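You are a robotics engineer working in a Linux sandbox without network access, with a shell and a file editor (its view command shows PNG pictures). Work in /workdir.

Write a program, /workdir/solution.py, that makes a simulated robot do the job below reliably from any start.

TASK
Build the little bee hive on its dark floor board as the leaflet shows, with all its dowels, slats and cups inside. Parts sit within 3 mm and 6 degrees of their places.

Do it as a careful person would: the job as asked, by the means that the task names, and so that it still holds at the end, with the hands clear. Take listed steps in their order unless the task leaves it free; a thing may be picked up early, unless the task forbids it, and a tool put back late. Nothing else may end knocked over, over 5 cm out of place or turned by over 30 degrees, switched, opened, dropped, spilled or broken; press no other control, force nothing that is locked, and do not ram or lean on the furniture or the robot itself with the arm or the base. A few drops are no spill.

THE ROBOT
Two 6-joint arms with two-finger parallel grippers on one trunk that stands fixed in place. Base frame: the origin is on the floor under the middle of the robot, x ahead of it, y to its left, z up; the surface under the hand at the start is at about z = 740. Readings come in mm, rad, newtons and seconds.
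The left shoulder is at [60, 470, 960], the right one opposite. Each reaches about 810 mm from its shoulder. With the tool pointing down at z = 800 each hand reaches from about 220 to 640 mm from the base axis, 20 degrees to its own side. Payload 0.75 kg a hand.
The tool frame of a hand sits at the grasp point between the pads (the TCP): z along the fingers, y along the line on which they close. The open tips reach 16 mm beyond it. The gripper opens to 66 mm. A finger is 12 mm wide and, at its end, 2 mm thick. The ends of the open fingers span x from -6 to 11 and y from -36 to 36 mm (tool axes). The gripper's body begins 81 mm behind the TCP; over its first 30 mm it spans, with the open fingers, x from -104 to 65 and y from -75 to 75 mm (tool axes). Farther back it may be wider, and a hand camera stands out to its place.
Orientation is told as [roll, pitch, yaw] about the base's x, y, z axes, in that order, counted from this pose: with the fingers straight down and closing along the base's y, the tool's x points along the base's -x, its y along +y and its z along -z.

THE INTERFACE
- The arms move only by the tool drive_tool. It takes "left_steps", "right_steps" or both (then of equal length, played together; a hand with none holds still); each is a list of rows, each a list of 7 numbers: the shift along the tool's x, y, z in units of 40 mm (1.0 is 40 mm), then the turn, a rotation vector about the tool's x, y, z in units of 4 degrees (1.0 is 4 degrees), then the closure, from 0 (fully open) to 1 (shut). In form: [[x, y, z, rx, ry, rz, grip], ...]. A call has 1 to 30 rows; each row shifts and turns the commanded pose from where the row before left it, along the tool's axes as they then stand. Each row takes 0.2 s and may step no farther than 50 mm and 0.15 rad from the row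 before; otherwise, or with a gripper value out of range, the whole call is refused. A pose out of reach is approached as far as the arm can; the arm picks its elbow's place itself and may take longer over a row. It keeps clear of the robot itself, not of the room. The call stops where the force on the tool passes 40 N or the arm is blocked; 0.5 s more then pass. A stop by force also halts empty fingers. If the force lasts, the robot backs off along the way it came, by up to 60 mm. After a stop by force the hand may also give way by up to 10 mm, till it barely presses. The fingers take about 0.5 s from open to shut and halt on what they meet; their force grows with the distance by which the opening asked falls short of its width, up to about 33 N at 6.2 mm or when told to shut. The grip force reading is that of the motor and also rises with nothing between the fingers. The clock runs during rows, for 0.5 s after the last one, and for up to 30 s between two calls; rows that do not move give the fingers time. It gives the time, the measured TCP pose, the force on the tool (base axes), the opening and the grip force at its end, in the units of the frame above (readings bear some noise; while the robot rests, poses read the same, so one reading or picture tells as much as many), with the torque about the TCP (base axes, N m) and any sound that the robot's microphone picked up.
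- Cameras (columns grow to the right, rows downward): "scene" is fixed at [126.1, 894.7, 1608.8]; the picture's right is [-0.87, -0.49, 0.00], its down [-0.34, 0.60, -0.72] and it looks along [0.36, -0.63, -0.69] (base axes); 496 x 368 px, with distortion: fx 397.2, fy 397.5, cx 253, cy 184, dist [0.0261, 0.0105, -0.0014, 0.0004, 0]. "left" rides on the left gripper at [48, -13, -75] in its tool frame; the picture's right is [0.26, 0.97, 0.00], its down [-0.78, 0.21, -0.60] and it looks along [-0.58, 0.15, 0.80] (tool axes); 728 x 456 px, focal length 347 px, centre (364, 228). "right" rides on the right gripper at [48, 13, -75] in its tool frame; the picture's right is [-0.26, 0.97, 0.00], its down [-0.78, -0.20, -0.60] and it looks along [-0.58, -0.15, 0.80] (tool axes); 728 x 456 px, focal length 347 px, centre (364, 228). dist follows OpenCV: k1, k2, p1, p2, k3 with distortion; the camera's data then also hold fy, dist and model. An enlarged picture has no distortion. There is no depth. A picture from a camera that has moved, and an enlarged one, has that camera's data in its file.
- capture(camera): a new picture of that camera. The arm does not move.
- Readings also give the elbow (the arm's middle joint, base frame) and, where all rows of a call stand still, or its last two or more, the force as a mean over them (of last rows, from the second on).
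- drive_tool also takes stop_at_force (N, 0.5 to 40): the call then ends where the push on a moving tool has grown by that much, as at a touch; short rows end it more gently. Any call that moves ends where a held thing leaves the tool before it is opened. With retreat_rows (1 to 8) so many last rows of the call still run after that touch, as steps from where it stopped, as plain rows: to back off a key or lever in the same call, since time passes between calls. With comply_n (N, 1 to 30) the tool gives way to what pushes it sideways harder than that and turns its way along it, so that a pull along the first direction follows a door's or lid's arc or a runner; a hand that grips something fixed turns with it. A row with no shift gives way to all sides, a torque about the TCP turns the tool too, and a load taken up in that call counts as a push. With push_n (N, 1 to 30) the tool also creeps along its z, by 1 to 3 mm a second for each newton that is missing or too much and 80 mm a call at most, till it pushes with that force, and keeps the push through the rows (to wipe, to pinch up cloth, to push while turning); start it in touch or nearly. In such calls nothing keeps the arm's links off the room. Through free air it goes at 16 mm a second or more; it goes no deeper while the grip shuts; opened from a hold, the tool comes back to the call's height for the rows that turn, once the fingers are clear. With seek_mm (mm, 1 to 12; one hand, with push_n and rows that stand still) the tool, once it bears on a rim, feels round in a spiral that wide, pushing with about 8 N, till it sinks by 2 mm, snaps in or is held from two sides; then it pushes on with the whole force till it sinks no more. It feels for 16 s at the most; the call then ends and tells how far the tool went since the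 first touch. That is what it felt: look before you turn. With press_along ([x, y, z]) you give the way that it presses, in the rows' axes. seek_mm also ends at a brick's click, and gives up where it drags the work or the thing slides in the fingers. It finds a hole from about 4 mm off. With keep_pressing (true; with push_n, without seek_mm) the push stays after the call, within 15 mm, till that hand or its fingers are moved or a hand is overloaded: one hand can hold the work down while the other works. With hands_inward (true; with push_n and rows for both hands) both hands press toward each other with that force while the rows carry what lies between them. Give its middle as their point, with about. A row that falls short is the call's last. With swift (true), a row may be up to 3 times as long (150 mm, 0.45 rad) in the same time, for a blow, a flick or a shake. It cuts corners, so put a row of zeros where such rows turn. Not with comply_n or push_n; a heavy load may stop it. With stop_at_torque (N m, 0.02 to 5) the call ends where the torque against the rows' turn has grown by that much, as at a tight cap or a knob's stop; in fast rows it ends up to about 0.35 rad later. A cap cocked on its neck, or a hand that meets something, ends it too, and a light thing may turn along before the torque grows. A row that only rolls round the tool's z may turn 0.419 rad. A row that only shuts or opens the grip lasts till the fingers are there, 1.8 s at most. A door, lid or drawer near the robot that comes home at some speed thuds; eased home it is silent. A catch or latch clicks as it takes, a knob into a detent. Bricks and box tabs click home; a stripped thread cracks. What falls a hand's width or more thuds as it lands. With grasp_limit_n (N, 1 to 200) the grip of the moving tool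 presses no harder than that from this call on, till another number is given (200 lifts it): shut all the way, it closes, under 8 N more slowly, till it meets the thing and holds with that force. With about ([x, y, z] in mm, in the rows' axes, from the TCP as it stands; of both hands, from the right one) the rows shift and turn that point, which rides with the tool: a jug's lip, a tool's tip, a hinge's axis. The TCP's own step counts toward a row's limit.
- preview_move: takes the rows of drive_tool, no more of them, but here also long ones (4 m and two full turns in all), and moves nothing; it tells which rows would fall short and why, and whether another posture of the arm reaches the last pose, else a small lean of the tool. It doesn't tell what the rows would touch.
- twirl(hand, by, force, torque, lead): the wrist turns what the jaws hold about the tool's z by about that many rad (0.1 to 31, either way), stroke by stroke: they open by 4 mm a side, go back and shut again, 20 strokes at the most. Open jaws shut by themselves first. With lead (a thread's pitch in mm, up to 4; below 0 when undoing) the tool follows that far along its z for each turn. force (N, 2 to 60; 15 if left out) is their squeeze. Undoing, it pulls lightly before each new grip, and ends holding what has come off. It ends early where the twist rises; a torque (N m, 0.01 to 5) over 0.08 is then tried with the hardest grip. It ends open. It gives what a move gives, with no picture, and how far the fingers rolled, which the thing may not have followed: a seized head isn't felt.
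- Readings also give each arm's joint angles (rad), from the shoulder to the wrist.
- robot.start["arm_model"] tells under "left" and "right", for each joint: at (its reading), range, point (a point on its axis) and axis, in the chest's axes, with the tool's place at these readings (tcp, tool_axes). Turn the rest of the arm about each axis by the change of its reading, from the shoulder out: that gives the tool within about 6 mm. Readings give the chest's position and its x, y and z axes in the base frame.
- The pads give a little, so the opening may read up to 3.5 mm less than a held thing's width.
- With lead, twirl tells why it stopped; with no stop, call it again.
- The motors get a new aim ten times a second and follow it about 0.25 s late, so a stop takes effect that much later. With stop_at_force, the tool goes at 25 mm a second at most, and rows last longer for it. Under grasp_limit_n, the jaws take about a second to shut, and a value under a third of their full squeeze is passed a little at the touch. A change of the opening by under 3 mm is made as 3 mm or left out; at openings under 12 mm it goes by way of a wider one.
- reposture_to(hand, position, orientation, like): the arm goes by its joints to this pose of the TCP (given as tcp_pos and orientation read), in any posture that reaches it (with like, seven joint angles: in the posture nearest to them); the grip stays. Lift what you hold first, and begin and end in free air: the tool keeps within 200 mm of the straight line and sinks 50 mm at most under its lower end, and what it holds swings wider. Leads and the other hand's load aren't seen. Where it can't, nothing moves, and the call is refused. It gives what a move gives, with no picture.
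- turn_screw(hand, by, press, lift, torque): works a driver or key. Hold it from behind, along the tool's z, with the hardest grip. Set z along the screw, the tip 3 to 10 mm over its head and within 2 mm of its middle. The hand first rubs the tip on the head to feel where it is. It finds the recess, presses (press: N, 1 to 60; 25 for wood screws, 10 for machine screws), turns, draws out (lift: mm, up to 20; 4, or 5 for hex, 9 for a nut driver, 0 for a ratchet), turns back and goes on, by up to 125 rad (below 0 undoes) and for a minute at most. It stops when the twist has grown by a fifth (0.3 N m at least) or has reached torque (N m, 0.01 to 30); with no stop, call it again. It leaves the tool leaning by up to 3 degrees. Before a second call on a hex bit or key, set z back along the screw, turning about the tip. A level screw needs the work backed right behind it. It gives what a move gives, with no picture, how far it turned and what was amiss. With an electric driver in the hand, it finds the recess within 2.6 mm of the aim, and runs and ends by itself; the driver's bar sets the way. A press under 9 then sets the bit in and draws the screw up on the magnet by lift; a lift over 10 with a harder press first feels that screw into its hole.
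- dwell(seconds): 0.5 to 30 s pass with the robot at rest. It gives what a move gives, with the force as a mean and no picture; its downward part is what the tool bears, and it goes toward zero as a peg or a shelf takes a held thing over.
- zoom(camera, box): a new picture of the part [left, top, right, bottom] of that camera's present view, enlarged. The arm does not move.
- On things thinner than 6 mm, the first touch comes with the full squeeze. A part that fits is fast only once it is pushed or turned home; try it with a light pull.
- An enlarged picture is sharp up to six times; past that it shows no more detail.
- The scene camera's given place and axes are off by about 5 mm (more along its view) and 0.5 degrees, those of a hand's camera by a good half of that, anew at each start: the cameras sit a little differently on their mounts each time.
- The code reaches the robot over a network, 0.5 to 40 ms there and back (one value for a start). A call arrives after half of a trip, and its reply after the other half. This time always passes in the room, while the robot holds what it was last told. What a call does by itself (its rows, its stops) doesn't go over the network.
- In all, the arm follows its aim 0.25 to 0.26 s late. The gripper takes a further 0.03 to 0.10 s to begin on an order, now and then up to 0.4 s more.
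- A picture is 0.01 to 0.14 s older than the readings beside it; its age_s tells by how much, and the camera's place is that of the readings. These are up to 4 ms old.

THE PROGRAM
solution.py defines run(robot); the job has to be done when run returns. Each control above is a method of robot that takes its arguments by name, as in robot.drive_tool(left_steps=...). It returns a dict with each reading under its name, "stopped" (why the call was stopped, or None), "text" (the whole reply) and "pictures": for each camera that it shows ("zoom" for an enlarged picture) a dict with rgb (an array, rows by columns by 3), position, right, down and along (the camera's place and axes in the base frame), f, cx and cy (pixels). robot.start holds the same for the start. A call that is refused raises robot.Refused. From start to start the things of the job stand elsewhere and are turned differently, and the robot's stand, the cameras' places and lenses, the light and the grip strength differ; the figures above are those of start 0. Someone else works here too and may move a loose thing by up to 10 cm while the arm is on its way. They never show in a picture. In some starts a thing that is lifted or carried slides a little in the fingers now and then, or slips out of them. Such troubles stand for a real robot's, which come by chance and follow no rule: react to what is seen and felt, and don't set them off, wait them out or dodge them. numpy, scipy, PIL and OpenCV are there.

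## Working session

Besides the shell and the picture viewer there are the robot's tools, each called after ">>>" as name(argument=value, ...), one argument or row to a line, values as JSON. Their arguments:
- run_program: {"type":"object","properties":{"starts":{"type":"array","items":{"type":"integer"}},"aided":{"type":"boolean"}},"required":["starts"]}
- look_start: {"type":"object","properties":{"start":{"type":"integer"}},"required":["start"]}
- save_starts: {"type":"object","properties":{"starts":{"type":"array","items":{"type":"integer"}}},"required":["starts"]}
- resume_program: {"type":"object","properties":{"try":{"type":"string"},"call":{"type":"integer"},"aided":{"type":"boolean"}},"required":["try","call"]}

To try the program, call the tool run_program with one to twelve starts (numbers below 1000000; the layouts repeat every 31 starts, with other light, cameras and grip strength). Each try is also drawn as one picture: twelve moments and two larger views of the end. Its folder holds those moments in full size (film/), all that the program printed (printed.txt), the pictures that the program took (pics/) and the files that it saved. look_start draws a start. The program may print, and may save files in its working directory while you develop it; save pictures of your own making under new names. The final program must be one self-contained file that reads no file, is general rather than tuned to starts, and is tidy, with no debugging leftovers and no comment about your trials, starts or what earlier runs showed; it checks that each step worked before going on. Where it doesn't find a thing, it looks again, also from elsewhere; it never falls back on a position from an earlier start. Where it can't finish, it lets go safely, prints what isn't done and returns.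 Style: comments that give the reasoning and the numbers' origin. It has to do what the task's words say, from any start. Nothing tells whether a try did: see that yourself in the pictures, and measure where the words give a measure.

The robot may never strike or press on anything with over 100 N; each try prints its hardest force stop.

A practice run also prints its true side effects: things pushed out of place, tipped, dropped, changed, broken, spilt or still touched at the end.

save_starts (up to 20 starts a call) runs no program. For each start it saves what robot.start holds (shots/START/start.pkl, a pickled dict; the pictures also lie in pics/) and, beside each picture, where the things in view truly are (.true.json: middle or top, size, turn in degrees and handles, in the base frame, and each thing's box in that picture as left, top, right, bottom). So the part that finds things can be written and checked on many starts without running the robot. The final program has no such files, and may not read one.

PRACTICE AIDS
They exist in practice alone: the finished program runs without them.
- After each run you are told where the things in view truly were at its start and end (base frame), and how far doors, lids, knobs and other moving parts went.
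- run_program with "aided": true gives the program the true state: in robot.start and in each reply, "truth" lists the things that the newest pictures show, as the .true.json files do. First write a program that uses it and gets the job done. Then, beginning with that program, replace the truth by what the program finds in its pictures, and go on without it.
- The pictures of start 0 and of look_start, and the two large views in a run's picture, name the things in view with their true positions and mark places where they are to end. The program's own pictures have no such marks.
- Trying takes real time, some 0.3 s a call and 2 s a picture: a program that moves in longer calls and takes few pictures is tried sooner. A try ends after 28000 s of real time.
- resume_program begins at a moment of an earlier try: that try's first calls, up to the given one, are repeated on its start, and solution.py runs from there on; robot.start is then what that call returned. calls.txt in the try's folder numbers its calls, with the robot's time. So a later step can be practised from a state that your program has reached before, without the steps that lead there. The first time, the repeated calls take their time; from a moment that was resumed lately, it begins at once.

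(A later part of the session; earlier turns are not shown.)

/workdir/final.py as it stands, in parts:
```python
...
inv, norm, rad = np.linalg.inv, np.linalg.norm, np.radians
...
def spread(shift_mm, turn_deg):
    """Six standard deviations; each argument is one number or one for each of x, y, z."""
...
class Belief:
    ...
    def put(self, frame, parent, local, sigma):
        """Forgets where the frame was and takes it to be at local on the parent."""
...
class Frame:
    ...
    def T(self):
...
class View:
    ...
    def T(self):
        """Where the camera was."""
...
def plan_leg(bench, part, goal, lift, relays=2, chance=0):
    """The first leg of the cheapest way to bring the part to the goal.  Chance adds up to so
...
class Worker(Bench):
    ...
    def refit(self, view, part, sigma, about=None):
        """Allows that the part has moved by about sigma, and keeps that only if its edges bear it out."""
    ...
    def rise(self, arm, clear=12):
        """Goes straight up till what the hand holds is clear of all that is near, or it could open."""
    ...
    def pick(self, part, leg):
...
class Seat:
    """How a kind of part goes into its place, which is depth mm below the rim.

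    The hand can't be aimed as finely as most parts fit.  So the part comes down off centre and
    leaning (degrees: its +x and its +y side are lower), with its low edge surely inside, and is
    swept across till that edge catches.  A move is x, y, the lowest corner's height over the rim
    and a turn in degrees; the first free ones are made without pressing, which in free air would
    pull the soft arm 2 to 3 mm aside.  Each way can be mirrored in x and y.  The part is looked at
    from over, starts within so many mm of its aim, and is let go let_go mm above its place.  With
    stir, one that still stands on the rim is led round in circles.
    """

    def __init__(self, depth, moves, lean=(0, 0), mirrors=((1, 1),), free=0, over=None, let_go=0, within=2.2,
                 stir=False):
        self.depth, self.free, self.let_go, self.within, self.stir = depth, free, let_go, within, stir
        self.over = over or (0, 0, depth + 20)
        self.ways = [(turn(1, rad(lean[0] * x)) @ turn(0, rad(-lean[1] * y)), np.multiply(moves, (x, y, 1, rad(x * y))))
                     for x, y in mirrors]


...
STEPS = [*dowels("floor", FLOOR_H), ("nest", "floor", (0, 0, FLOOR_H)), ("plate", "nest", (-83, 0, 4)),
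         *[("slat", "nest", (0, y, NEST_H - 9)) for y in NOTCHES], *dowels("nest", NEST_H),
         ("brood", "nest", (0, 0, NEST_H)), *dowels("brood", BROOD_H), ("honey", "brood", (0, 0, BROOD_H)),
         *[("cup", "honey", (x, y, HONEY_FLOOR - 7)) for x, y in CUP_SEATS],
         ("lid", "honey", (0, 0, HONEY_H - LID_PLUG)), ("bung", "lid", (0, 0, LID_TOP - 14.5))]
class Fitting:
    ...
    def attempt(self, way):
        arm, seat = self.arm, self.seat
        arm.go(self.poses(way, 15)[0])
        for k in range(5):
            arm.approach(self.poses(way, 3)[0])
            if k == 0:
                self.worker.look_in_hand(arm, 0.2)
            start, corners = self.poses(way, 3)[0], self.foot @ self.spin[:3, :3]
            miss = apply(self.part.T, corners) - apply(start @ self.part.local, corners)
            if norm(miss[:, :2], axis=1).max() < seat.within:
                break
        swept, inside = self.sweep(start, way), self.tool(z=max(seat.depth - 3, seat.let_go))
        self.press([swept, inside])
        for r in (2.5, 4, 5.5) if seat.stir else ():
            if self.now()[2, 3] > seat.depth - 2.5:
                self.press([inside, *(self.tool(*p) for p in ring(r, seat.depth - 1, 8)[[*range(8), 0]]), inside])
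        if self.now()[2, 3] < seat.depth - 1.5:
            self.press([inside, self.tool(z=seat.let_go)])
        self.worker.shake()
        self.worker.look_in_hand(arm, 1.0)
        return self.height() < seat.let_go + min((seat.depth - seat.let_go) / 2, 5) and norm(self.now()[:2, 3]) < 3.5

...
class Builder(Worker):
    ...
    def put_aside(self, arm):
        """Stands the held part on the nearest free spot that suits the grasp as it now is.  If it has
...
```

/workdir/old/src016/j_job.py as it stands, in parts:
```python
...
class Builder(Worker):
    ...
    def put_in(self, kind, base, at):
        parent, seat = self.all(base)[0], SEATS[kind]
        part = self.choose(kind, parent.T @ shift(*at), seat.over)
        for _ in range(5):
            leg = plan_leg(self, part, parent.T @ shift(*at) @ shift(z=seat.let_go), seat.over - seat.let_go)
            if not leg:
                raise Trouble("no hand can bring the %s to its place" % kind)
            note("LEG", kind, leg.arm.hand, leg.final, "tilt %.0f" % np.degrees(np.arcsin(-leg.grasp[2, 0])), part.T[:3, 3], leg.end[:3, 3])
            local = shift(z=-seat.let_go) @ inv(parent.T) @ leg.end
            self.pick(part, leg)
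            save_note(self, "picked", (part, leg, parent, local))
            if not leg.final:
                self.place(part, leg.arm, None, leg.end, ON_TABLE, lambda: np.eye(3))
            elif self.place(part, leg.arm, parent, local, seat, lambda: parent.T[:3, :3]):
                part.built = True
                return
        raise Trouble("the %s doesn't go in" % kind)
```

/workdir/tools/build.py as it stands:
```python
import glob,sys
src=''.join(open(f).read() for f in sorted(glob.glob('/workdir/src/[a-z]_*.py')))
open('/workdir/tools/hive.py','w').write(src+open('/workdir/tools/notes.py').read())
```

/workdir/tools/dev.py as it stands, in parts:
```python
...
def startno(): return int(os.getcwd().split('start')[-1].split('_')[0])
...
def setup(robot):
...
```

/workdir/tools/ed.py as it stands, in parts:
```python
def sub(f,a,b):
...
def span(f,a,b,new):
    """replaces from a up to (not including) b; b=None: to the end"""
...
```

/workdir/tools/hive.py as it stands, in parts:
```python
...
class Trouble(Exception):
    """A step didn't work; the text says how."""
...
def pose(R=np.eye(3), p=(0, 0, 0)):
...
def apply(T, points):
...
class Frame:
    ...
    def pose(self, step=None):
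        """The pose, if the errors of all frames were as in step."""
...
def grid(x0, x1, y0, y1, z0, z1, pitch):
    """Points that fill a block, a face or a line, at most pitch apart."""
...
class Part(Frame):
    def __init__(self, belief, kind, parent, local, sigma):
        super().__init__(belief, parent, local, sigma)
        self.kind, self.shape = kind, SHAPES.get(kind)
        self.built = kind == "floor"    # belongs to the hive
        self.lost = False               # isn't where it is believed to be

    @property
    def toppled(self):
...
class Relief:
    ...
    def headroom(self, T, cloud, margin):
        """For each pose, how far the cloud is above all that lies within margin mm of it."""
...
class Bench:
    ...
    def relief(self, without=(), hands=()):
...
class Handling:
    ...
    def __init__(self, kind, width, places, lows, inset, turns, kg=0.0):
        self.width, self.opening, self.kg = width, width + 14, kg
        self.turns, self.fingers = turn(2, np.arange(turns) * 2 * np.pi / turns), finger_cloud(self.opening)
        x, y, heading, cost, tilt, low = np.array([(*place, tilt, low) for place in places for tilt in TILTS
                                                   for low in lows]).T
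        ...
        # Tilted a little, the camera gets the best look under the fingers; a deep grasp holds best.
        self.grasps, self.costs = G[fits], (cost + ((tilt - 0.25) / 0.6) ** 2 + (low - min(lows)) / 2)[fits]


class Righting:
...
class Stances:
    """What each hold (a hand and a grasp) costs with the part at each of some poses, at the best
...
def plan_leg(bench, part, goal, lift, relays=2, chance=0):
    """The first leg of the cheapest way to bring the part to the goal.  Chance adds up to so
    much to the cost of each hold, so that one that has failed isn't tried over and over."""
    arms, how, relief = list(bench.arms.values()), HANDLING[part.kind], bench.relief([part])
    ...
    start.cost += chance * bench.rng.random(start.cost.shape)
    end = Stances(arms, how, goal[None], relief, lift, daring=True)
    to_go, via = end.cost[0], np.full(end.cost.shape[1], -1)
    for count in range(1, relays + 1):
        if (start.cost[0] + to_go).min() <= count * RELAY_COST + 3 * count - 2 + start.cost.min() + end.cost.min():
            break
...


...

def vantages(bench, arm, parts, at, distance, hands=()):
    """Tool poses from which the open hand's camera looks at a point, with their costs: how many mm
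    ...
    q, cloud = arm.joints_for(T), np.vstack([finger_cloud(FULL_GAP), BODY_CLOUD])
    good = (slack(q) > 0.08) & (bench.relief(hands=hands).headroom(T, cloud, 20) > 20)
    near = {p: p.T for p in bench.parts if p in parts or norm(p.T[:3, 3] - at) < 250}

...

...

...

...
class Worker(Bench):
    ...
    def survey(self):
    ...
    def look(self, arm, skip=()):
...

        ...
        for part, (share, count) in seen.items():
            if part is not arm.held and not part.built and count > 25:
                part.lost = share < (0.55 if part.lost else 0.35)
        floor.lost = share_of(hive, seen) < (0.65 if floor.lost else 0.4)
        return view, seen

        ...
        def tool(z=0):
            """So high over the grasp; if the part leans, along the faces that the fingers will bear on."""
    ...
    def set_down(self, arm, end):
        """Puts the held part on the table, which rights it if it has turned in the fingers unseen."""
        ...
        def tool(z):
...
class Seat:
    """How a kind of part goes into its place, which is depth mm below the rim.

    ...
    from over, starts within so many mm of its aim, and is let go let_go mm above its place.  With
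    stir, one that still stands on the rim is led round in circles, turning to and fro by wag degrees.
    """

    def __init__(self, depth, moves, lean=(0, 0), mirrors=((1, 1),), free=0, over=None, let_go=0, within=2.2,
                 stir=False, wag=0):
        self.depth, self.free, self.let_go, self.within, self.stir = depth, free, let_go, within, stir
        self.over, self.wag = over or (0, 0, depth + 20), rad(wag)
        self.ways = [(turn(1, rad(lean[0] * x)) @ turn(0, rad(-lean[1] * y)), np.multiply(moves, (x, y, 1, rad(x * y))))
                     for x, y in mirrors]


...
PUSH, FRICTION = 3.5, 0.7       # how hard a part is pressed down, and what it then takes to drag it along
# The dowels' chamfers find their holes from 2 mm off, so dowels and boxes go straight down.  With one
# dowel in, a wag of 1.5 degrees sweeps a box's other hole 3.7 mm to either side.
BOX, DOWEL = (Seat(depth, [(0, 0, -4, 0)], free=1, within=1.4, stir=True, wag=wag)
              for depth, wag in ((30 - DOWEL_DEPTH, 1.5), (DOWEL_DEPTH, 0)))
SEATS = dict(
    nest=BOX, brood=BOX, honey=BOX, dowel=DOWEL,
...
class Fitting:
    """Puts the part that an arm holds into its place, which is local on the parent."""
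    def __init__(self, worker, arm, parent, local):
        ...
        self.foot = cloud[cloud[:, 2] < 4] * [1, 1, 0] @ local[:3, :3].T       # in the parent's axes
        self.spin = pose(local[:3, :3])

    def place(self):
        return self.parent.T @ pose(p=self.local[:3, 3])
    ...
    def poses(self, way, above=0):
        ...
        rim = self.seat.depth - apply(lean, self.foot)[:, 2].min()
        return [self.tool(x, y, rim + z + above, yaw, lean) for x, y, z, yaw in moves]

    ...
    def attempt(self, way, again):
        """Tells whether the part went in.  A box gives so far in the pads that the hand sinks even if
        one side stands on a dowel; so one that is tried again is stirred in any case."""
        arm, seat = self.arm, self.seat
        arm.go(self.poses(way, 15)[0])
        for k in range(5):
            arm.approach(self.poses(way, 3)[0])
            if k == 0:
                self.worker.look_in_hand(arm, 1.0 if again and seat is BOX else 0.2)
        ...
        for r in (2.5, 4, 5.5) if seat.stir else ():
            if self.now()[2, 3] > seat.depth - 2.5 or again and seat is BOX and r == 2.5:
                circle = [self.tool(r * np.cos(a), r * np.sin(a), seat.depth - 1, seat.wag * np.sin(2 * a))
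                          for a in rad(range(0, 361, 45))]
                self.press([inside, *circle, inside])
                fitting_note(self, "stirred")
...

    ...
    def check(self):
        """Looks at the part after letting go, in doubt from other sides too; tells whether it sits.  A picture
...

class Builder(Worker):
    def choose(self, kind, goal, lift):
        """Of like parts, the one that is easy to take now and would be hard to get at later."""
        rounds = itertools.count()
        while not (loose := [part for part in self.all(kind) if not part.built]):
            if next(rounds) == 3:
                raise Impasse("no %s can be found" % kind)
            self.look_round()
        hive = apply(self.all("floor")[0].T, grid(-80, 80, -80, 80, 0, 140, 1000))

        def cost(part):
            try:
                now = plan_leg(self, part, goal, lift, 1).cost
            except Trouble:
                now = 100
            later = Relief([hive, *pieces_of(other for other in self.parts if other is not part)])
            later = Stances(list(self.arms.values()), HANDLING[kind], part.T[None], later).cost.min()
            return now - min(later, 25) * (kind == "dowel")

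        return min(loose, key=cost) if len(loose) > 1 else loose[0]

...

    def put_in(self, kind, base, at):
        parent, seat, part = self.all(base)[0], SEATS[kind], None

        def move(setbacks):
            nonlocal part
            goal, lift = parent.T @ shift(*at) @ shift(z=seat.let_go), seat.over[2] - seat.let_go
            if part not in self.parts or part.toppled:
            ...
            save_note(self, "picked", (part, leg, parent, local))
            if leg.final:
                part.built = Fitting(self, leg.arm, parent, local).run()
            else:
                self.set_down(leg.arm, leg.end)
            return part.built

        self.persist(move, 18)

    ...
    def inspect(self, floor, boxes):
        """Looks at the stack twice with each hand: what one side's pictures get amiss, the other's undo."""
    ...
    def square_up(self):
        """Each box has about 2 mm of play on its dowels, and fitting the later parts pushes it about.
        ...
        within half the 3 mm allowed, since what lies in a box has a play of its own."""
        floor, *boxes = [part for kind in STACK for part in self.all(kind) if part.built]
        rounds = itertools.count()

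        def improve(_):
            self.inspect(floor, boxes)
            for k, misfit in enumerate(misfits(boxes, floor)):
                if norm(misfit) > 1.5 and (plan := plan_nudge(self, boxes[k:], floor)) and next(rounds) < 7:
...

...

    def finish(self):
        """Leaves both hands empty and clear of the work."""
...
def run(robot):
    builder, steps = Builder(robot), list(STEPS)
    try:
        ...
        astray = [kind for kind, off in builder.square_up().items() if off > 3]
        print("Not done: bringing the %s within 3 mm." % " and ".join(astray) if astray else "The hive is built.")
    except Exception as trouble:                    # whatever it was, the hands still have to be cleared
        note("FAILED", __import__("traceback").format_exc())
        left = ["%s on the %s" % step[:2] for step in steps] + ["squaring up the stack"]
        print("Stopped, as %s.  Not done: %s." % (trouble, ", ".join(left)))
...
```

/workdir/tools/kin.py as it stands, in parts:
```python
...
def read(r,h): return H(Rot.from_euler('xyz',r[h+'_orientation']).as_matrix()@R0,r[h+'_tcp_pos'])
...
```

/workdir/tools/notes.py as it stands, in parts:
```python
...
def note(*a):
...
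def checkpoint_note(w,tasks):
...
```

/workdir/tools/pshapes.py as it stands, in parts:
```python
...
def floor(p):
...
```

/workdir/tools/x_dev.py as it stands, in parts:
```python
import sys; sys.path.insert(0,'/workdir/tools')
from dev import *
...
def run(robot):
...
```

```bash
cd /workdir && cp -r src old/src045 && cat > /tmp/e1.py <<'EOF'
import sys; sys.path.insert(0,'/workdir/tools')
from ed import sub, span
# box retries
sub('j_job','''    stir, one that still stands on the rim is led round in circles, turning to and fro by wag degrees.
''','''    stir, one that still stands on the rim is led round in circles.
''')
sub('j_job','''                 stir=False, wag=0):
        self.depth, self.free, self.let_go, self.within, self.stir = depth, free, let_go, within, stir
        self.over, self.wag = over or (0, 0, depth + 20), rad(wag)
''','''                 stir=False):
        self.depth, self.free, self.let_go, self.within, self.stir = depth, free, let_go, within, stir
        self.over = over or (0, 0, depth + 20)
''')
sub('j_job','''# The dowels' chamfers find their holes from 2 mm off, so dowels and boxes go straight down.  With one
# dowel in, a wag of 1.5 degrees sweeps a box's other hole 3.7 mm to either side.
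BOX, DOWEL = (Seat(depth, [(0, 0, -4, 0)], free=1, within=1.4, stir=True, wag=wag)
              for depth, wag in ((30 - DOWEL_DEPTH, 1.5), (DOWEL_DEPTH, 0)))
''','''# The dowels' chamfers find their holes from 2 mm off, so dowels and boxes go straight down.
BOX, DOWEL = (Seat(depth, [(0, 0, -4, 0)], free=1, within=1.4, stir=True) for depth in (30 - DOWEL_DEPTH, DOWEL_DEPTH))
''')
sub('j_job','''        self.spin = pose(local[:3, :3])

''','''        self.spin, self.askew = pose(local[:3, :3]), 0

''')
sub('j_job','''        return [self.tool(x, y, rim + z + above, yaw, lean) for x, y, z, yaw in moves]''',
'''        return [self.tool(x, y, rim + z + above, yaw + self.askew, lean) for x, y, z, yaw in moves]''')
sub('j_job','''        """Tells whether the part went in.  A box gives so far in the pads that the hand sinks even if
        one side stands on a dowel; so one that is tried again is stirred in any case."""
''','''        """Tells whether the part went in.  A box that has stood on a dowel has turned in the pads."""
''')
sub('j_job','''            if self.now()[2, 3] > seat.depth - 2.5 or again and seat is BOX and r == 2.5:
                circle = [self.tool(r * np.cos(a), r * np.sin(a), seat.depth - 1, seat.wag * np.sin(2 * a))
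                          for a in rad(range(0, 361, 45))]
''','''            if self.now()[2, 3] > seat.depth - 2.5:
                circle = [self.tool(r * np.cos(a), r * np.sin(a), seat.depth - 1) for a in rad(range(0, 361, 45))]
''')
sub('j_job','''        for k in range(5):
            ways = self.ways()
''','''        for k, askew in enumerate(rad([0, 0, 0.7, -0.7, 0])):      # a dowel's tip can lean 1.4 mm, or so far round
            self.askew = askew * (seat is BOX)
            ways = self.ways()
''')
# steep grasps
sub('h_plan','''        self.grasps, self.costs = G[fits], (cost + ((tilt - 0.25) / 0.6) ** 2 + (low - min(lows)) / 2)[fits]
''','''        self.grasps, self.costs = G[fits], (cost + ((tilt - 0.25) / 0.6) ** 2 + (low - min(lows)) / 2)[fits]
        self.half_blind = tilt[fits] > rad(40)      # the camera then sees little of what lies under the part
''')
sub('h_plan','''    much to the cost of each hold, so that one that has failed isn't tried over and over."""''',
'''    much to the cost of each hold, so that one that has failed isn't tried over and over; and the
    more has failed, the more a good view at the goal is worth."""''')
sub('h_plan','''    end = Stances(arms, how, goal[None], relief, lift, daring=True)
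''','''    end = Stances(arms, how, goal[None], relief, lift, daring=True)
    end.cost += chance * RELAY_COST * np.tile(how.half_blind, len(arms))
''')
sub('h_plan','def vantages(bench, arm, parts, at, distance, hands=()):','def vantages(bench, arm, parts, at, distance):')
sub('h_plan','bench.relief(hands=hands).headroom(T, cloud, 20)','bench.relief().headroom(T, cloud, 20)')
# review
sub('c_shapes','''        self.lost = False               # isn't where it is believed to be
''','''        self.lost = False               # isn't where it is believed to be
        self.doubted = False            # is built in, but a picture has missed it there
''')
sub('i_skills','''            if part is not arm.held and not part.built and count > 25:
                part.lost = share < (0.55 if part.lost else 0.35)
''','''            if part.built and count > 25:
                part.doubted = share < (0.55 if part.doubted else 0.35)
            elif part is not arm.held and count > 25:
                part.lost = share < (0.55 if part.lost else 0.35)
''')
sub('j_job','''class Builder(Worker):
    def choose(self, kind, goal, lift):
        """Of like parts, the one that is easy to take now and would be hard to get at later."""
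''','''class Builder(Worker):
    def __init__(self, robot):
        super().__init__(robot)
        self.done = {}          # each step that is done, and its fitting

    def steps_left(self):
        return [step for step in STEPS if step not in self.done]

    def stack(self):
        return [part for kind in STACK for part in self.all(kind) if part.built]

    def choose(self, kind, goal, lift):
        """Of like parts, one that lies astray on the hive; else the one that is easy to take now and
        would be hard to get at later."""
''')
sub('j_job','''        hive = apply(self.all("floor")[0].T, grid(-80, 80, -80, 80, 0, 140, 1000))
''','''        floor = self.all("floor")[0]
        hive = apply(floor.T, grid(-80, 80, -80, 80, 0, 140, 1000))
''')
sub('j_job','''            return now - min(later, 25) * (kind == "dowel")
''','''            astray = np.abs((inv(floor.T) @ part.centre)[:2, 3]).max() < 80
            return now - min(later, 25) * (kind == "dowel") - 60 * astray
''')
sub('j_job','''    def put_in(self, kind, base, at):
        parent, seat, part = self.all(base)[0], SEATS[kind], None

        def move(setbacks):
            nonlocal part
            goal, lift''','''    def review(self):
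        """Later work may knock a small part out of the top box.  One that a picture has missed is checked
        again; tells whether its step has come undone.  The plate is shut in, and can't come out."""
        for step, fitting in self.done.items():
            part = fitting.part
            if part.doubted and part.parent is self.stack()[-1] and not (part.shape.big or part.kind == "plate"):
                note("REVIEW", part.kind)
                part.built, part.doubted = fitting.check(), False
                if not part.built:
                    del self.done[step]
                    return True
        return False

    def put_in(self, kind, base, at):
        parent, seat, part = self.all(base)[0], SEATS[kind], None

        def move(setbacks):
            nonlocal part
            if self.review():
                return True
            goal, lift''')
sub('j_job','''            if leg.final:
                part.built = Fitting(self, leg.arm, parent, local).run()
            else:
                self.set_down(leg.arm, leg.end)
            return part.built
''','''            if not leg.final:
                self.set_down(leg.arm, leg.end)
            elif (fitting := Fitting(self, leg.arm, parent, local)).run():
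                part.built, self.done[kind, base, at] = True, fitting
            return part.built
''')
sub('j_job','''        floor, *boxes = [part for kind in STACK for part in self.all(kind) if part.built]
        rounds = itertools.count()

        def improve(_):
            self.inspect(floor, boxes)
''','''        (floor, *boxes), rounds = self.stack(), itertools.count()

        def improve(_):
            self.inspect(floor, boxes)
            if self.review():
                return True
''')
sub('j_job','''    def finish(self):''','''    def build(self):
        """Takes the steps in their order, and again one that has come undone.  Gives how far each box is off."""
        for _ in range(len(STEPS) + 10):
            checkpoint_note(self)
            left = self.steps_left()
            if not left or left[0][0] in ("brood", "lid"):      # the small parts have just pushed their box about
                offsets = self.square_up()
                if not self.steps_left():
                    return offsets
            self.put_in(*self.steps_left()[0])
        raise Trouble("parts keep coming out of their places")

    def finish(self):''')
span('j_job','''    builder, steps = Builder(robot), list(STEPS)''','''        print("Not done: bringing''','''    builder = Builder(robot)
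    try:
        builder.survey()
        astray = [kind for kind, off in builder.build().items() if off > 3]
''')
sub('j_job','''for step in steps] + ["squaring''','''for step in builder.steps_left()] + ["squaring''')
EOF
cat tools/ed.py; cat tools/notes.py | head -60
```

```text
def sub(f,a,b):
    s=open('/workdir/src/'+f.replace('.py','')+'.py').read(); assert s.count(a)==1,(f,a,s.count(a)); open('/workdir/src/'+f.replace('.py','')+'.py','w').write(s.replace(a,b))
def span(f,a,b,new):
    """replaces from a up to (not including) b; b=None: to the end"""
    s=open('/workdir/src/'+f.replace('.py','')+'.py').read(); assert s.count(a)==1,(f,a,s.count(a)); i=s.index(a); j=len(s) if b is None else s.index(b,i)
    open('/workdir/src/'+f.replace('.py','')+'.py','w').write(s[:i]+new+s[j:])

import pickle
LOG=None; PICS=None; CALLS=[0,0.]; TAG=['']; MOVES=[]; SAVE=[None]
np.set_printoptions(precision=1,suppress=True,linewidth=190,floatmode='fixed')
def deg6(x): return np.r_[x[:3],np.degrees(x[3:])]
def note(*a):
    if LOG: print('%d'%CALLS[0],*a,file=LOG,flush=True)
def move_note(arm,path,aims,pushes,onward):
    if LOG: pickle.dump(dict(call=CALLS[0],hand=arm.hand,path=np.array(path),aims=np.array(aims),push=pushes,onward=onward,q=arm.q,way=arm.way,learnt=arm.lag.x.copy(),load=arm.how.kg if arm.held else 0,at=apply(arm.held.local,(0,0,20)) if arm.held else None,force=arm.force),open('moves.pkl','ab'))
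def save_note(w,tag,extra=None):
    if SAVE[0]: SAVE[0](w,tag,extra)
def fitting_note(f,tag,T=None):
    off=untwist(f.now() if T is None else f.now()@inv(inv(f.place())@T@f.part.local@inv(f.spin)))
    note(' '+tag,deg6(off),'F',f.arm.force,'h %.1f'%f.height())
def state_note(w,view):
    import sys
    f=sys._getframe(2)
    if f.f_code.co_name=='look_in_hand': f=f.f_back
    TAG[0]=f.f_code.co_name
    if SAVE[0]: SAVE[0](w,None,view)
def picture_note(view,fit,seen):
    note('  see',TAG[0],' '.join('%s%.0f/%d'%(p.kind[:2],100*q,n) for p,(q,n) in seen.items() if n>5))
    if PICS:
        im=view.rgb[:,:,::-1].copy()
        for e in fit.edges if fit else ():
            for (u,v),h in zip(e.uv,e.hits()): cv2.circle(im,(int(u*16),int(v*16)),14,(0,255,0) if h>.4 else (255,0,255),-1,cv2.LINE_AA,4)
        cv2.putText(im,'%d %s'%(CALLS[0],TAG[0]),(4,450),0,.6,(0,255,255),2); cv2.imwrite('%s/%04d.jpg'%(PICS,CALLS[0]),im,[cv2.IMWRITE_JPEG_QUALITY,88])
def checkpoint_note(w,tasks):
    k=len(STEPS)-1-len(tasks)
    if k<0: note('PARTS',' '.join(p.kind for p in w.parts))
    save_note(w,'survey' if k<0 else 'step %d'%k)
    if hasattr(w.robot,'limit'): w.robot.limit=CALLS[0]+500
```

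```bash
cd /workdir && python3 - <<'EOF'
s=open('/tmp/e1.py').read()
s=s.replace('''                part.built, part.doubted = fitting.check(), False
                if not part.built:
                    del self.done[step]
                    return True
''','''                part.doubted = False
                if not fitting.check():
                    part.built = False
                    del self.done[step]
                    return True
''')
open('/tmp/e1.py','w').write(s)
n=open('tools/notes.py').read()
n=n.replace("def checkpoint_note(w,tasks):\n    k=len(STEPS)-1-len(tasks)","def checkpoint_note(w):\n    k=len(w.done)-1")
open('tools/notes.py','w').write(n)
EOF
python3 /tmp/e1.py && python3 tools/build.py && python3 tools/final.py && sed -n '/^def run/,$p' final.py && cat tools/dry.py | head -70; grep -n "HOLES =\|NOTCHES =\|CUP_SEATS =\|HOLES,\|NOTCHES," src/*.py | head
```

```text
long 1773 121 if share < 0.6 and not any(self.refit(view, part, spread([4,
2362 lines
def run(robot):
    builder = Builder(robot)
    try:
        builder.survey()
        astray = [kind for kind, off in builder.build().items() if off > 3]
        print("Not done: bringing the %s within 3 mm." % " and ".join(astray) if astray else "The hive is built.")
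    except Exception as trouble:                    # whatever it was, the hands still have to be cleared
        left = ["%s on the %s" % step[:2] for step in builder.steps_left()] + ["squaring up the stack"]
        print("Stopped, as %s.  Not done: %s." % (trouble, ", ".join(left)))
    try:
        builder.finish()
    except Exception as trouble:
        print("Not done: clearing the hands away, as %s." % trouble)
"""dry run on a perfect robot without pictures"""
import sys,traceback; sys.path.insert(0,'/workdir/tools')
from dev import *
st,log=pickle.load(open('/workdir/runs/013_start0/survey.pkl','rb'))
class R: start=st; Refused=RuntimeError
def drive(self,aims,*a,**k):
    self.q=self.wanted; self.suppose(self.q); hv.CALLS[0]+=1; hv.CALLS[1]+=len(aims)*.2+.5
def set_grip(self,gap,**k): self.gap=gap or self.expect
Arm.drive=drive; Arm.set_grip=set_grip
class Dry(Builder):
    def look(self,arm,tag='',skip=()): hv.CALLS[0]+=1; return None,{p:(.9,99) for p in self.parts}
    def refit(self,*a): return .9
    def expected(self,*a): return 99
    def __init__(s,r): super().__init__(r); Arm.fly=lambda a,path,onward=False,stride=0:a.follow(path)
    def recover(self): raise Exception('recover '+str(LAST[0]))
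    def pick(self,part,leg):
        leg.arm.expect=HANDLING[part.kind].width-1; leg.arm.gap=HANDLING[part.kind].opening
        self.txt+=leg.arm.hand[0].upper()+'%.0f'%np.degrees(np.arcsin(-leg.grasp[2,0])); super().pick(part,leg)
LAST=[None]; n0=hv.note
def nt(*a):
    if a[0]=='TROUBLE': LAST[0]=str(a[1])+' '+' '.join(l.split(',')[1]+l.split(',')[2] for l in traceback.format_exc().split('\n') if 'File' in l)
    n0(*a)
hv.note=nt
if __name__=='__main__':
  for s in map(int,sys.argv[1:]):
    if len(sys.argv)==2: hv.LOG=open('/tmp/dry.txt','w'); hv.move_note=lambda *a:None
    b=Dry(R()); t=time.time(); hv.CALLS[:]=0,0; b.txt=''
    L,b.area=pickle.load(open(f'/workdir/shots/layout{s}.pkl','rb'))
    for k,T in L: b.parts.append(Part(b.belief,k,None,T,spread(1,1)))
    b.home=b.all("floor")[0].T[:3,3]
    for a in b.arms.values():
        a.q=a.joints_for(a.polar(*PARKED)); a.suppose(a.q); a.open_view=v=View(st['pictures'][a.hand],a); b.working=a
        for piece in fingers(66): v.paint_robot(apply(inv(a.camera.local),piece),v.f/110)
    try:
        for step in STEPS: b.txt+=' '+step[0][:2]; b.put_in(*step)
    except Exception as e: b.txt+=' '+str(e)+('' if 'recover' in str(e) else traceback.format_exc())
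    print(s,'%.0fs'%(time.time()-t),hv.CALLS[0],'%.0f'%hv.CALLS[1],b.txt,flush=True)
src/c_shapes.py:149:HOLES, HOLE_R = [(-45, 70), (-45, -70)], 5.4        # for the dowels, alike on all three levels
src/c_shapes.py:150:NOTCHES = (36, 0, -36)                              # for the slats, in the nest box
```

```bash
cd /workdir && python3 - <<'EOF'
import sys; sys.path.insert(0,'/workdir/tools')
from ed import sub, span
sub('j_job','''        for k, askew in enumerate(rad([0, 0, 0.7, -0.7, 0])):      # a dowel's tip can lean 1.4 mm, or so far round
''','''        # A dowel's tip can lean by 1.4 mm, which is 0.6 degrees over the 140 mm between a box's two holes.
        for k, askew in enumerate(rad([0, 0, 0.6, -0.6, 0])):
''')
sub('i_skills','''        if share < 0.6 and not any(self.refit(view, part, spread([4, 0.3, 4], [1, pitch, 1]), pads, gain * share * count)
                                   for pitch, gain in ((1, 1.3), (8, 1.5))) and share < 0.45 and count > 30:
''','''        refits = (self.refit(view, part, spread([4, 0.3, 4], [1, pitch, 1]), pads, gain * share * count)
                  for pitch, gain in ((1, 1.3), (8, 1.5)))
        if share < 0.6 and not any(refits) and share < 0.45 and count > 30:
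''')
EOF
cat > tools/rev_dev.py <<'EOF'
import sys; sys.path.insert(0,'/workdir/tools')
from dev import *
import traceback
PLAN={322:(9,8),323:(7,5),324:(15,13)}
old=hv.Builder.put_in
def put_in(self,*step):
    old(self,*step)
    n,k=PLAN.get(startno(),(None,None))
    if len(self.done)==n and not hasattr(self,'did'):
        self.did=True
        f=self.done[STEPS[k]]; part=f.part; part.built=False
        note('SECRETLY TAKING',part.kind)
        leg=plan_leg(self,part,part.T,30,0)
        self.pick(part,leg); self.rise(leg.arm); self.put_aside(leg.arm)
        note('PUT AT',part.T[:3,3])
        self.belief.put(part,f.parent,f.local,spread(0,0)); part.built=True
hv.Builder.put_in=put_in
def run(robot):
    try:
        hv.run(setup(robot))
    except Exception:
        note(traceback.format_exc())
EOF
python3 tools/build.py && python3 tools/final.py && cp tools/rev_dev.py solution.py && (cd /workdir; for l in 0 3; do timeout 500 python3 tools/dry.py $l & done; wait) 2>&1 | tail -20
```

```text
2364 lines
3 33s 417 552  doR20 doL10 neL20 plL10 slR10L28 slR41 slR35 doL35 doL10 brL20 doL35 doL10 hoR35 cuR10L28 cuR41 liR41 buL35
0 38s 443 575  doL35 doL10 neL10 plL0 slL20 slL35 slR10L10 doL10 doL10 brL10 doL20 doL20 hoR50 cuR10L10 cuR10L10 liR10L10 buL10
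```

>>> run_program(
  starts=[322,323,324,325,326,327,328,329,330,331,332,333],
)

```text
start 322: the program ran to its end; ended at 1462 s after 981 calls; force stops 0; side effects: none; picture: runs/046_start322/film.png
truly, at the start (base frame, mm): nest box middle [540.0, 350.0, 770.0], turned -69.0 degrees; brood box middle [573.0, 601.0, 765.0], turned -31.0 degrees; honey box middle [560.0, -92.0, 762.0], turned -91.0 degrees; hive lid middle [528.0, -316.0, 759.0], turned -131.0 degrees; hive dowel middle [345.0, 164.0, 755.0], turned 116.0 degrees; hive dowel middle [384.0, 540.0, 755.0], turned 77.0 degrees; hive dowel middle [318.0, 114.0, 755.0], turned -87.0 degrees; hive dowel middle [273.0, 416.0, 755.0], turned 162.0 degrees; hive dowel middle [341.0, 448.0, 755.0], turned 26.0 degrees; hive dowel middle [268.0, 310.0, 755.0], turned 166.0 degrees; entrance plate middle [394.0, 497.0, 765.0], turned 164.0 degrees; bamboo slat middle [352.0, -47.0, 756.0], turned -67.0 degrees; bamboo slat middle [368.0, -85.0, 756.0], turned -67.0 degrees; bamboo slat middle [384.0, -123.0, 756.0], turned -67.0 degrees; feeder cup middle [288.0, -261.0, 753.0], turned -77.0 degrees; feeder cup middle [342.0, -223.0, 753.0], turned 14.0 degrees
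truly, at the end (base frame, mm): nest box middle [495.0, 120.0, 800.0], turned -90.0 degrees; brood box middle [499.0, 120.0, 855.0], turned -90.0 degrees; honey box middle [499.0, 120.0, 902.0], turned -90.0 degrees; hive lid middle [528.0, -316.0, 759.0], turned -131.0 degrees; entrance plate middle [409.0, 119.0, 799.0], turned -90.0 degrees; feeder cup middle [488.0, 147.0, 898.0], turned -14.0 degrees; vent bung middle [396.0, 604.0, 754.0], turned 35.0 degrees; dowel block middle [365.0, 325.0, 749.0], turned -90.0 degrees
Stopped, as no cup can be found.  Not done: cup on the honey, lid on the honey, bung on the lid, squaring up the stack.

start 323: the program ran to its end; ended at 1464 s after 888 calls; force stops 0; side effects: none; picture: runs/046_start323/film.png
truly, at the start (base frame, mm): nest box middle [598.0, 237.0, 770.0], turned -87.0 degrees; brood box middle [498.0, 522.0, 765.0], turned 111.0 degrees; honey box middle [561.0, -207.0, 762.0], turned 77.0 degrees; hive lid middle [509.0, -465.0, 759.0], turned -135.0 degrees; hive dowel middle [342.0, 90.0, 755.0], turned 15.0 degrees; hive dowel middle [300.0, 66.0, 755.0], turned -102.0 degrees; hive dowel middle [357.0, 440.0, 755.0], turned -9.0 degrees; hive dowel middle [338.0, 395.0, 755.0], turned -101.0 degrees; hive dowel middle [358.0, -66.0, 755.0], turned 39.0 degrees; hive dowel middle [431.0, 372.0, 755.0], turned 85.0 degrees; entrance plate middle [286.0, 233.0, 765.0], turned -35.0 degrees; bamboo slat middle [350.0, -130.0, 756.0], turned -94.0 degrees; bamboo slat middle [347.0, -172.0, 756.0], turned -94.0 degrees; bamboo slat middle [344.0, -213.0, 756.0], turned -94.0 degrees; feeder cup middle [283.0, -370.0, 753.0], turned 88.0 degrees; feeder cup middle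 [345.0, 38.0, 753.0], turned -128.0 degrees
truly, at the end (base frame, mm): nest box middle [494.0, 20.0, 800.0], turned -90.0 degrees; brood box middle [499.0, 20.0, 855.0], turned -90.0 degrees; honey box middle [499.0, 21.0, 902.0], turned -90.0 degrees; hive lid middle [500.0, 20.0, 939.0], turned -90.0 degrees; entrance plate middle [408.0, 20.0, 799.0], turned -90.0 degrees; vent bung middle [500.0, 19.0, 941.0], turned 16.0 degrees
The hive is built.

start 324: the program ran to its end; ended at 1408 s after 871 calls; force stops 0; side effects: none; picture: runs/046_start324/film.png
truly, at the start (base frame, mm): nest box middle [612.0, 330.0, 770.0], turned -91.0 degrees; brood box middle [515.0, 593.0, 765.0], turned -66.0 degrees; honey box middle [676.0, -154.0, 762.0], turned -75.0 degrees; hive lid middle [552.0, -460.0, 759.0], turned -80.0 degrees; hive dowel middle [328.0, 76.0, 755.0], turned -25.0 degrees; hive dowel middle [569.0, 226.0, 755.0], turned -4.0 degrees; hive dowel middle [432.0, 431.0, 755.0], turned -55.0 degrees; hive dowel middle [507.0, 215.0, 755.0], turned 64.0 degrees; hive dowel middle [315.0, 447.0, 755.0], turned 170.0 degrees; hive dowel middle [417.0, 29.0, 755.0], turned 142.0 degrees; entrance plate middle [332.0, 320.0, 765.0], turned 47.0 degrees; bamboo slat middle [490.0, -134.0, 756.0], turned -104.0 degrees; bamboo slat middle [480.0, -174.0, 756.0], turned -104.0 degrees; bamboo slat middle [470.0, -214.0, 756.0], turned -104.0 degrees; feeder cup middle [330.0, -322.0, 753.0], turned 135.0 degrees; feeder cup middle [355.0, -267.0, 753.0], turned 0.0 degrees
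truly, at the end (base frame, mm): nest box middle [543.0, 70.0, 800.0], turned -91.0 degrees; brood box middle [549.0, 70.0, 855.0], turned -90.0 degrees; honey box middle [548.0, 71.0, 902.0], turned -91.0 degrees; hive lid middle [548.0, 71.0, 939.0], turned -91.0 degrees; entrance plate middle [458.0, 71.0, 799.0], turned -91.0 degrees; vent bung middle [548.0, 71.0, 941.0], turned 1.0 degrees
The hive is built.

start 325: the program ran to its end; ended at 1302 s after 823 calls; force stops 0; side effects: none; picture: runs/046_start325/film.png
truly, at the start (base frame, mm): nest box middle [572.0, 182.0, 770.0], turned 8.0 degrees; brood box middle [607.0, 425.0, 765.0], turned 171.0 degrees; honey box middle [607.0, -310.0, 762.0], turned -9.0 degrees; hive lid middle [587.0, -525.0, 759.0], turned 93.0 degrees; hive dowel middle [353.0, 278.0, 755.0], turned 68.0 degrees; hive dowel middle [342.0, 161.0, 755.0], turned -24.0 degrees; hive dowel middle [325.0, 46.0, 755.0], turned -57.0 degrees; hive dowel middle [364.0, -75.0, 755.0], turned -106.0 degrees; hive dowel middle [320.0, 365.0, 755.0], turned 156.0 degrees; hive dowel middle [354.0, 367.0, 755.0], turned -145.0 degrees; entrance plate middle [383.0, 36.0, 765.0], turned 171.0 degrees; bamboo slat middle [407.0, -233.0, 756.0], turned -85.0 degrees; bamboo slat middle [411.0, -274.0, 756.0], turned -85.0 degrees; bamboo slat middle [415.0, -315.0, 756.0], turned -85.0 degrees; feeder cup middle [446.0, -463.0, 753.0], turned 53.0 degrees; feeder cup middle [378.0, -485.0, 753.0], turned -99.0 degrees
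truly, at the end (base frame, mm): nest box middle [543.0, -30.0, 800.0], turned -90.0 degrees; brood box middle [548.0, -31.0, 855.0], turned -90.0 degrees; honey box middle [547.0, -30.0, 902.0], turned -90.0 degrees; hive lid middle [548.0, -31.0, 939.0], turned 90.0 degrees; entrance plate middle [456.0, -31.0, 799.0], turned -90.0 degrees; vent bung middle [548.0, -31.0, 941.0], turned -39.0 degrees
The hive is built.

start 326: the program ran to its end; ended at 1334 s after 816 calls; force stops 0; side effects: none; picture: runs/046_start326/film.png
truly, at the start (base frame, mm): nest box middle [565.0, 316.0, 770.0], turned -1.0 degrees; brood box middle [579.0, 543.0, 765.0], turned 93.0 degrees; honey box middle [663.0, -145.0, 762.0], turned -8.0 degrees; hive lid middle [609.0, -380.0, 759.0], turned 126.0 degrees; hive dowel middle [315.0, 484.0, 755.0], turned 152.0 degrees; hive dowel middle [327.0, 343.0, 755.0], turned -17.0 degrees; hive dowel middle [385.0, 133.0, 755.0], turned -13.0 degrees; hive dowel middle [342.0, 256.0, 755.0], turned -38.0 degrees; hive dowel middle [489.0, -57.0, 755.0], turned 126.0 degrees; hive dowel middle [309.0, 282.0, 755.0], turned 62.0 degrees; entrance plate middle [331.0, 200.0, 765.0], turned -147.0 degrees; bamboo slat middle [379.0, -105.0, 756.0], turned -89.0 degrees; bamboo slat middle [380.0, -147.0, 756.0], turned -89.0 degrees; bamboo slat middle [380.0, -188.0, 756.0], turned -89.0 degrees; feeder cup middle [505.0, -141.0, 753.0], turned -170.0 degrees; feeder cup middle [457.0, -290.0, 753.0], turned -163.0 degrees
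truly, at the end (base frame, mm): nest box middle [544.0, 70.0, 800.0], turned -91.0 degrees; brood box middle [549.0, 70.0, 855.0], turned -90.0 degrees; honey box middle [548.0, 71.0, 902.0], turned -90.0 degrees; hive lid middle [549.0, 70.0, 939.0], turned -90.0 degrees; entrance plate middle [457.0, 71.0, 799.0], turned -91.0 degrees; vent bung middle [549.0, 70.0, 941.0], turned 67.0 degrees
The hive is built.

start 327: the program ran to its end; ended at 1423 s after 888 calls; force stops 0; side effects: none; picture: runs/046_start327/film.png
truly, at the start (base frame, mm): nest box middle [566.0, 412.0, 770.0], turned 179.0 degrees; brood box middle [536.0, 670.0, 765.0], turned -158.0 degrees; honey box middle [547.0, -36.0, 762.0], turned -92.0 degrees; hive lid middle [580.0, -280.0, 759.0], turned 9.0 degrees; hive dowel middle [270.0, 387.0, 755.0], turned 166.0 degrees; hive dowel middle [331.0, 489.0, 755.0], turned -86.0 degrees; hive dowel middle [508.0, 293.0, 755.0], turned -156.0 degrees; hive dowel middle [656.0, 545.0, 755.0], turned -89.0 degrees; hive dowel middle [358.0, 571.0, 755.0], turned -118.0 degrees; entrance plate middle [301.0, 314.0, 765.0], turned 117.0 degrees; bamboo slat middle [360.0, 8.0, 756.0], turned -80.0 degrees; bamboo slat middle [367.0, -33.0, 756.0], turned -80.0 degrees; bamboo slat middle [374.0, -74.0, 756.0], turned -80.0 degrees; feeder cup middle [343.0, 154.0, 753.0], turned 175.0 degrees; feeder cup middle [284.0, -158.0, 753.0], turned 158.0 degrees; vent bung middle [281.0, 612.0, 754.0], turned 60.0 degrees
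truly, at the end (base frame, mm): nest box middle [493.0, 171.0, 800.0], turned -90.0 degrees; brood box middle [498.0, 171.0, 855.0], turned -90.0 degrees; honey box middle [499.0, 172.0, 902.0], turned -91.0 degrees; hive lid middle [499.0, 171.0, 939.0], turned 90.0 degrees; entrance plate middle [407.0, 171.0, 799.0], turned -90.0 degrees; vent bung middle [499.0, 171.0, 941.0], turned -139.0 degrees
The hive is built.

start 328: the program ran to its end; ended at 1328 s after 814 calls; force stops 0; side effects: none; picture: runs/046_start328/film.png
truly, at the start (base frame, mm): nest box middle [597.0, 401.0, 770.0], turned -88.0 degrees; brood box middle [562.0, 663.0, 765.0], turned 107.0 degrees; honey box middle [591.0, -47.0, 762.0], turned 164.0 degrees; hive lid middle [705.0, -314.0, 759.0], turned 58.0 degrees; hive dowel middle [383.0, 506.0, 755.0], turned -3.0 degrees; hive dowel middle [415.0, 506.0, 755.0], turned 7.0 degrees; hive dowel middle [331.0, 428.0, 755.0], turned -103.0 degrees; hive dowel middle [503.0, 511.0, 755.0], turned 7.0 degrees; hive dowel middle [330.0, 135.0, 755.0], turned 71.0 degrees; hive dowel middle [470.0, 530.0, 755.0], turned 55.0 degrees; entrance plate middle [334.0, 239.0, 765.0], turned 71.0 degrees; bamboo slat middle [405.0, 21.0, 756.0], turned -90.0 degrees; bamboo slat middle [405.0, -20.0, 756.0], turned -90.0 degrees; bamboo slat middle [405.0, -62.0, 756.0], turned -90.0 degrees; feeder cup middle [367.0, -220.0, 753.0], turned -144.0 degrees; feeder cup middle [372.0, -118.0, 753.0], turned 106.0 degrees
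truly, at the end (base frame, mm): nest box middle [544.0, 170.0, 800.0], turned -90.0 degrees; brood box middle [549.0, 170.0, 855.0], turned -90.0 degrees; honey box middle [550.0, 171.0, 902.0], turned -90.0 degrees; hive lid middle [550.0, 171.0, 939.0], turned -90.0 degrees; entrance plate middle [458.0, 171.0, 799.0], turned -90.0 degrees; vent bung middle [550.0, 171.0, 941.0], turned -157.0 degrees
The hive is built.

start 329: the program ran to its end; ended at 1339 s after 818 calls; force stops 0; side effects: none; picture: runs/046_start329/film.png
truly, at the start (base frame, mm): nest box middle [577.0, 310.0, 770.0], turned -91.0 degrees; brood box middle [455.0, 497.0, 765.0], turned 88.0 degrees; honey box middle [611.0, -164.0, 762.0], turned -94.0 degrees; hive lid middle [570.0, -426.0, 759.0], turned 26.0 degrees; hive dowel middle [599.0, 512.0, 755.0], turned -80.0 degrees; hive dowel middle [338.0, 354.0, 755.0], turned -142.0 degrees; hive dowel middle [413.0, 393.0, 755.0], turned 6.0 degrees; hive dowel middle [351.0, 166.0, 755.0], turned 57.0 degrees; hive dowel middle [358.0, 81.0, 755.0], turned 126.0 degrees; hive dowel middle [348.0, 236.0, 755.0], turned -51.0 degrees; entrance plate middle [376.0, 34.0, 765.0], turned 16.0 degrees; bamboo slat middle [433.0, -74.0, 756.0], turned -94.0 degrees; bamboo slat middle [430.0, -116.0, 756.0], turned -94.0 degrees; bamboo slat middle [427.0, -157.0, 756.0], turned -94.0 degrees; feeder cup middle [330.0, -293.0, 753.0], turned 46.0 degrees; feeder cup middle [469.0, -248.0, 753.0], turned 115.0 degrees
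truly, at the end (base frame, mm): nest box middle [544.0, 70.0, 800.0], turned -91.0 degrees; brood box middle [550.0, 69.0, 855.0], turned -90.0 degrees; honey box middle [549.0, 70.0, 902.0], turned -90.0 degrees; hive lid middle [550.0, 70.0, 939.0], turned 90.0 degrees; entrance plate middle [458.0, 71.0, 799.0], turned -91.0 degrees; vent bung middle [550.0, 70.0, 941.0], turned -1.0 degrees
The hive is built.

start 330: the program ran to its end; ended at 1281 s after 788 calls; force stops 0; side effects: none; picture: runs/046_start330/film.png
truly, at the start (base frame, mm): nest box middle [526.0, 293.0, 770.0], turned -93.0 degrees; brood box middle [559.0, 539.0, 765.0], turned 84.0 degrees; honey box middle [623.0, -148.0, 762.0], turned -78.0 degrees; hive lid middle [595.0, -411.0, 759.0], turned 78.0 degrees; hive dowel middle [317.0, 317.0, 755.0], turned 60.0 degrees; hive dowel middle [363.0, 85.0, 755.0], turned -118.0 degrees; hive dowel middle [362.0, 150.0, 755.0], turned -3.0 degrees; hive dowel middle [384.0, 395.0, 755.0], turned 103.0 degrees; hive dowel middle [321.0, 110.0, 755.0], turned 80.0 degrees; hive dowel middle [273.0, 50.0, 755.0], turned -52.0 degrees; entrance plate middle [337.0, -2.0, 765.0], turned 71.0 degrees; bamboo slat middle [430.0, -95.0, 756.0], turned -100.0 degrees; bamboo slat middle [423.0, -136.0, 756.0], turned -100.0 degrees; bamboo slat middle [416.0, -177.0, 756.0], turned -100.0 degrees; feeder cup middle [383.0, -288.0, 753.0], turned -177.0 degrees; feeder cup middle [428.0, -352.0, 753.0], turned 139.0 degrees
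truly, at the end (base frame, mm): nest box middle [494.0, 70.0, 800.0], turned -90.0 degrees; brood box middle [500.0, 71.0, 855.0], turned -90.0 degrees; honey box middle [498.0, 71.0, 902.0], turned -90.0 degrees; hive lid middle [499.0, 71.0, 939.0], turned 90.0 degrees; entrance plate middle [408.0, 70.0, 799.0], turned -90.0 degrees; vent bung middle [499.0, 71.0, 941.0], turned -25.0 degrees
The hive is built.

start 331: the program ran to its end; ended at 1392 s after 875 calls; force stops 0; side effects: none; picture: runs/046_start331/film.png
truly, at the start (base frame, mm): nest box middle [625.0, 395.0, 770.0], turned -87.0 degrees; brood box middle [506.0, 619.0, 765.0], turned -100.0 degrees; honey box middle [652.0, -46.0, 762.0], turned -89.0 degrees; hive lid middle [483.0, -281.0, 759.0], turned -80.0 degrees; hive dowel middle [461.0, 493.0, 755.0], turned 157.0 degrees; hive dowel middle [417.0, 75.0, 755.0], turned 137.0 degrees; hive dowel middle [485.0, 346.0, 755.0], turned -23.0 degrees; hive dowel middle [504.0, 464.0, 755.0], turned -117.0 degrees; hive dowel middle [396.0, 225.0, 755.0], turned -158.0 degrees; hive dowel middle [700.0, 524.0, 755.0], turned -79.0 degrees; entrance plate middle [343.0, 583.0, 765.0], turned -94.0 degrees; bamboo slat middle [423.0, 17.0, 756.0], turned -87.0 degrees; bamboo slat middle [425.0, -24.0, 756.0], turned -87.0 degrees; bamboo slat middle [427.0, -66.0, 756.0], turned -87.0 degrees; feeder cup middle [399.0, -127.0, 753.0], turned 6.0 degrees; feeder cup middle [369.0, 93.0, 753.0], turned -20.0 degrees
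truly, at the end (base frame, mm): nest box middle [544.0, 171.0, 800.0], turned -90.0 degrees; brood box middle [550.0, 170.0, 855.0], turned -90.0 degrees; honey box middle [549.0, 169.0, 902.0], turned -90.0 degrees; hive lid middle [550.0, 169.0, 939.0], turned 90.0 degrees; entrance plate middle [458.0, 171.0, 799.0], turned -90.0 degrees; vent bung middle [549.0, 168.0, 941.0], turned -158.0 degrees
The hive is built.

start 332: the program ran to its end; ended at 1309 s after 827 calls; force stops 0; side effects: none; picture: runs/046_start332/film.png
truly, at the start (base frame, mm): nest box middle [526.0, 232.0, 770.0], turned -79.0 degrees; brood box middle [556.0, 438.0, 765.0], turned 1.0 degrees; honey box middle [552.0, -197.0, 762.0], turned -89.0 degrees; hive lid middle [414.0, -445.0, 759.0], turned 53.0 degrees; hive dowel middle [308.0, 75.0, 755.0], turned -39.0 degrees; hive dowel middle [303.0, 1.0, 755.0], turned 83.0 degrees; hive dowel middle [363.0, 74.0, 755.0], turned -14.0 degrees; hive dowel middle [344.0, 382.0, 755.0], turned 170.0 degrees; hive dowel middle [271.0, 278.0, 755.0], turned -144.0 degrees; hive dowel middle [282.0, 403.0, 755.0], turned -142.0 degrees; entrance plate middle [347.0, 513.0, 765.0], turned 39.0 degrees; bamboo slat middle [364.0, -163.0, 756.0], turned -113.0 degrees; bamboo slat middle [349.0, -202.0, 756.0], turned -113.0 degrees; bamboo slat middle [333.0, -240.0, 756.0], turned -113.0 degrees; feeder cup middle [312.0, -64.0, 753.0], turned 75.0 degrees; feeder cup middle [699.0, -228.0, 753.0], turned -76.0 degrees
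truly, at the end (base frame, mm): nest box middle [494.0, 20.0, 800.0], turned -90.0 degrees; brood box middle [499.0, 20.0, 855.0], turned -90.0 degrees; honey box middle [500.0, 20.0, 902.0], turned -90.0 degrees; hive lid middle [500.0, 21.0, 939.0], turned -90.0 degrees; entrance plate middle [408.0, 19.0, 799.0], turned -89.0 degrees; vent bung middle [501.0, 21.0, 941.0], turned 177.0 degrees
The hive is built.

start 333: the program ran to its end; ended at 1459 s after 890 calls; force stops 0; side effects: none; picture: runs/046_start333/film.png
truly, at the start (base frame, mm): nest box middle [562.0, 330.0, 770.0], turned -93.0 degrees; brood box middle [490.0, 560.0, 765.0], turned -100.0 degrees; honey box middle [606.0, -99.0, 762.0], turned -77.0 degrees; hive lid middle [501.0, -360.0, 759.0], turned -1.0 degrees; hive dowel middle [445.0, 241.0, 755.0], turned -175.0 degrees; hive dowel middle [438.0, 313.0, 755.0], turned -40.0 degrees; hive dowel middle [298.0, 301.0, 755.0], turned -141.0 degrees; hive dowel middle [286.0, 361.0, 755.0], turned -18.0 degrees; hive dowel middle [314.0, 137.0, 755.0], turned -154.0 degrees; hive dowel middle [267.0, 146.0, 755.0], turned 78.0 degrees; entrance plate middle [332.0, 186.0, 765.0], turned 102.0 degrees; bamboo slat middle [341.0, -22.0, 756.0], turned -84.0 degrees; bamboo slat middle [345.0, -63.0, 756.0], turned -84.0 degrees; bamboo slat middle [350.0, -104.0, 756.0], turned -84.0 degrees; feeder cup middle [310.0, 53.0, 753.0], turned -12.0 degrees; feeder cup middle [364.0, -184.0, 753.0], turned -111.0 degrees
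truly, at the end (base frame, mm): nest box middle [493.0, 120.0, 800.0], turned -90.0 degrees; brood box middle [499.0, 120.0, 855.0], turned -90.0 degrees; honey box middle [499.0, 121.0, 902.0], turned -90.0 degrees; hive lid middle [499.0, 121.0, 939.0], turned 90.0 degrees; entrance plate middle [407.0, 121.0, 799.0], turned -90.0 degrees; vent bung middle [499.0, 121.0, 941.0], turned 140.0 degrees
The hive is built.
```

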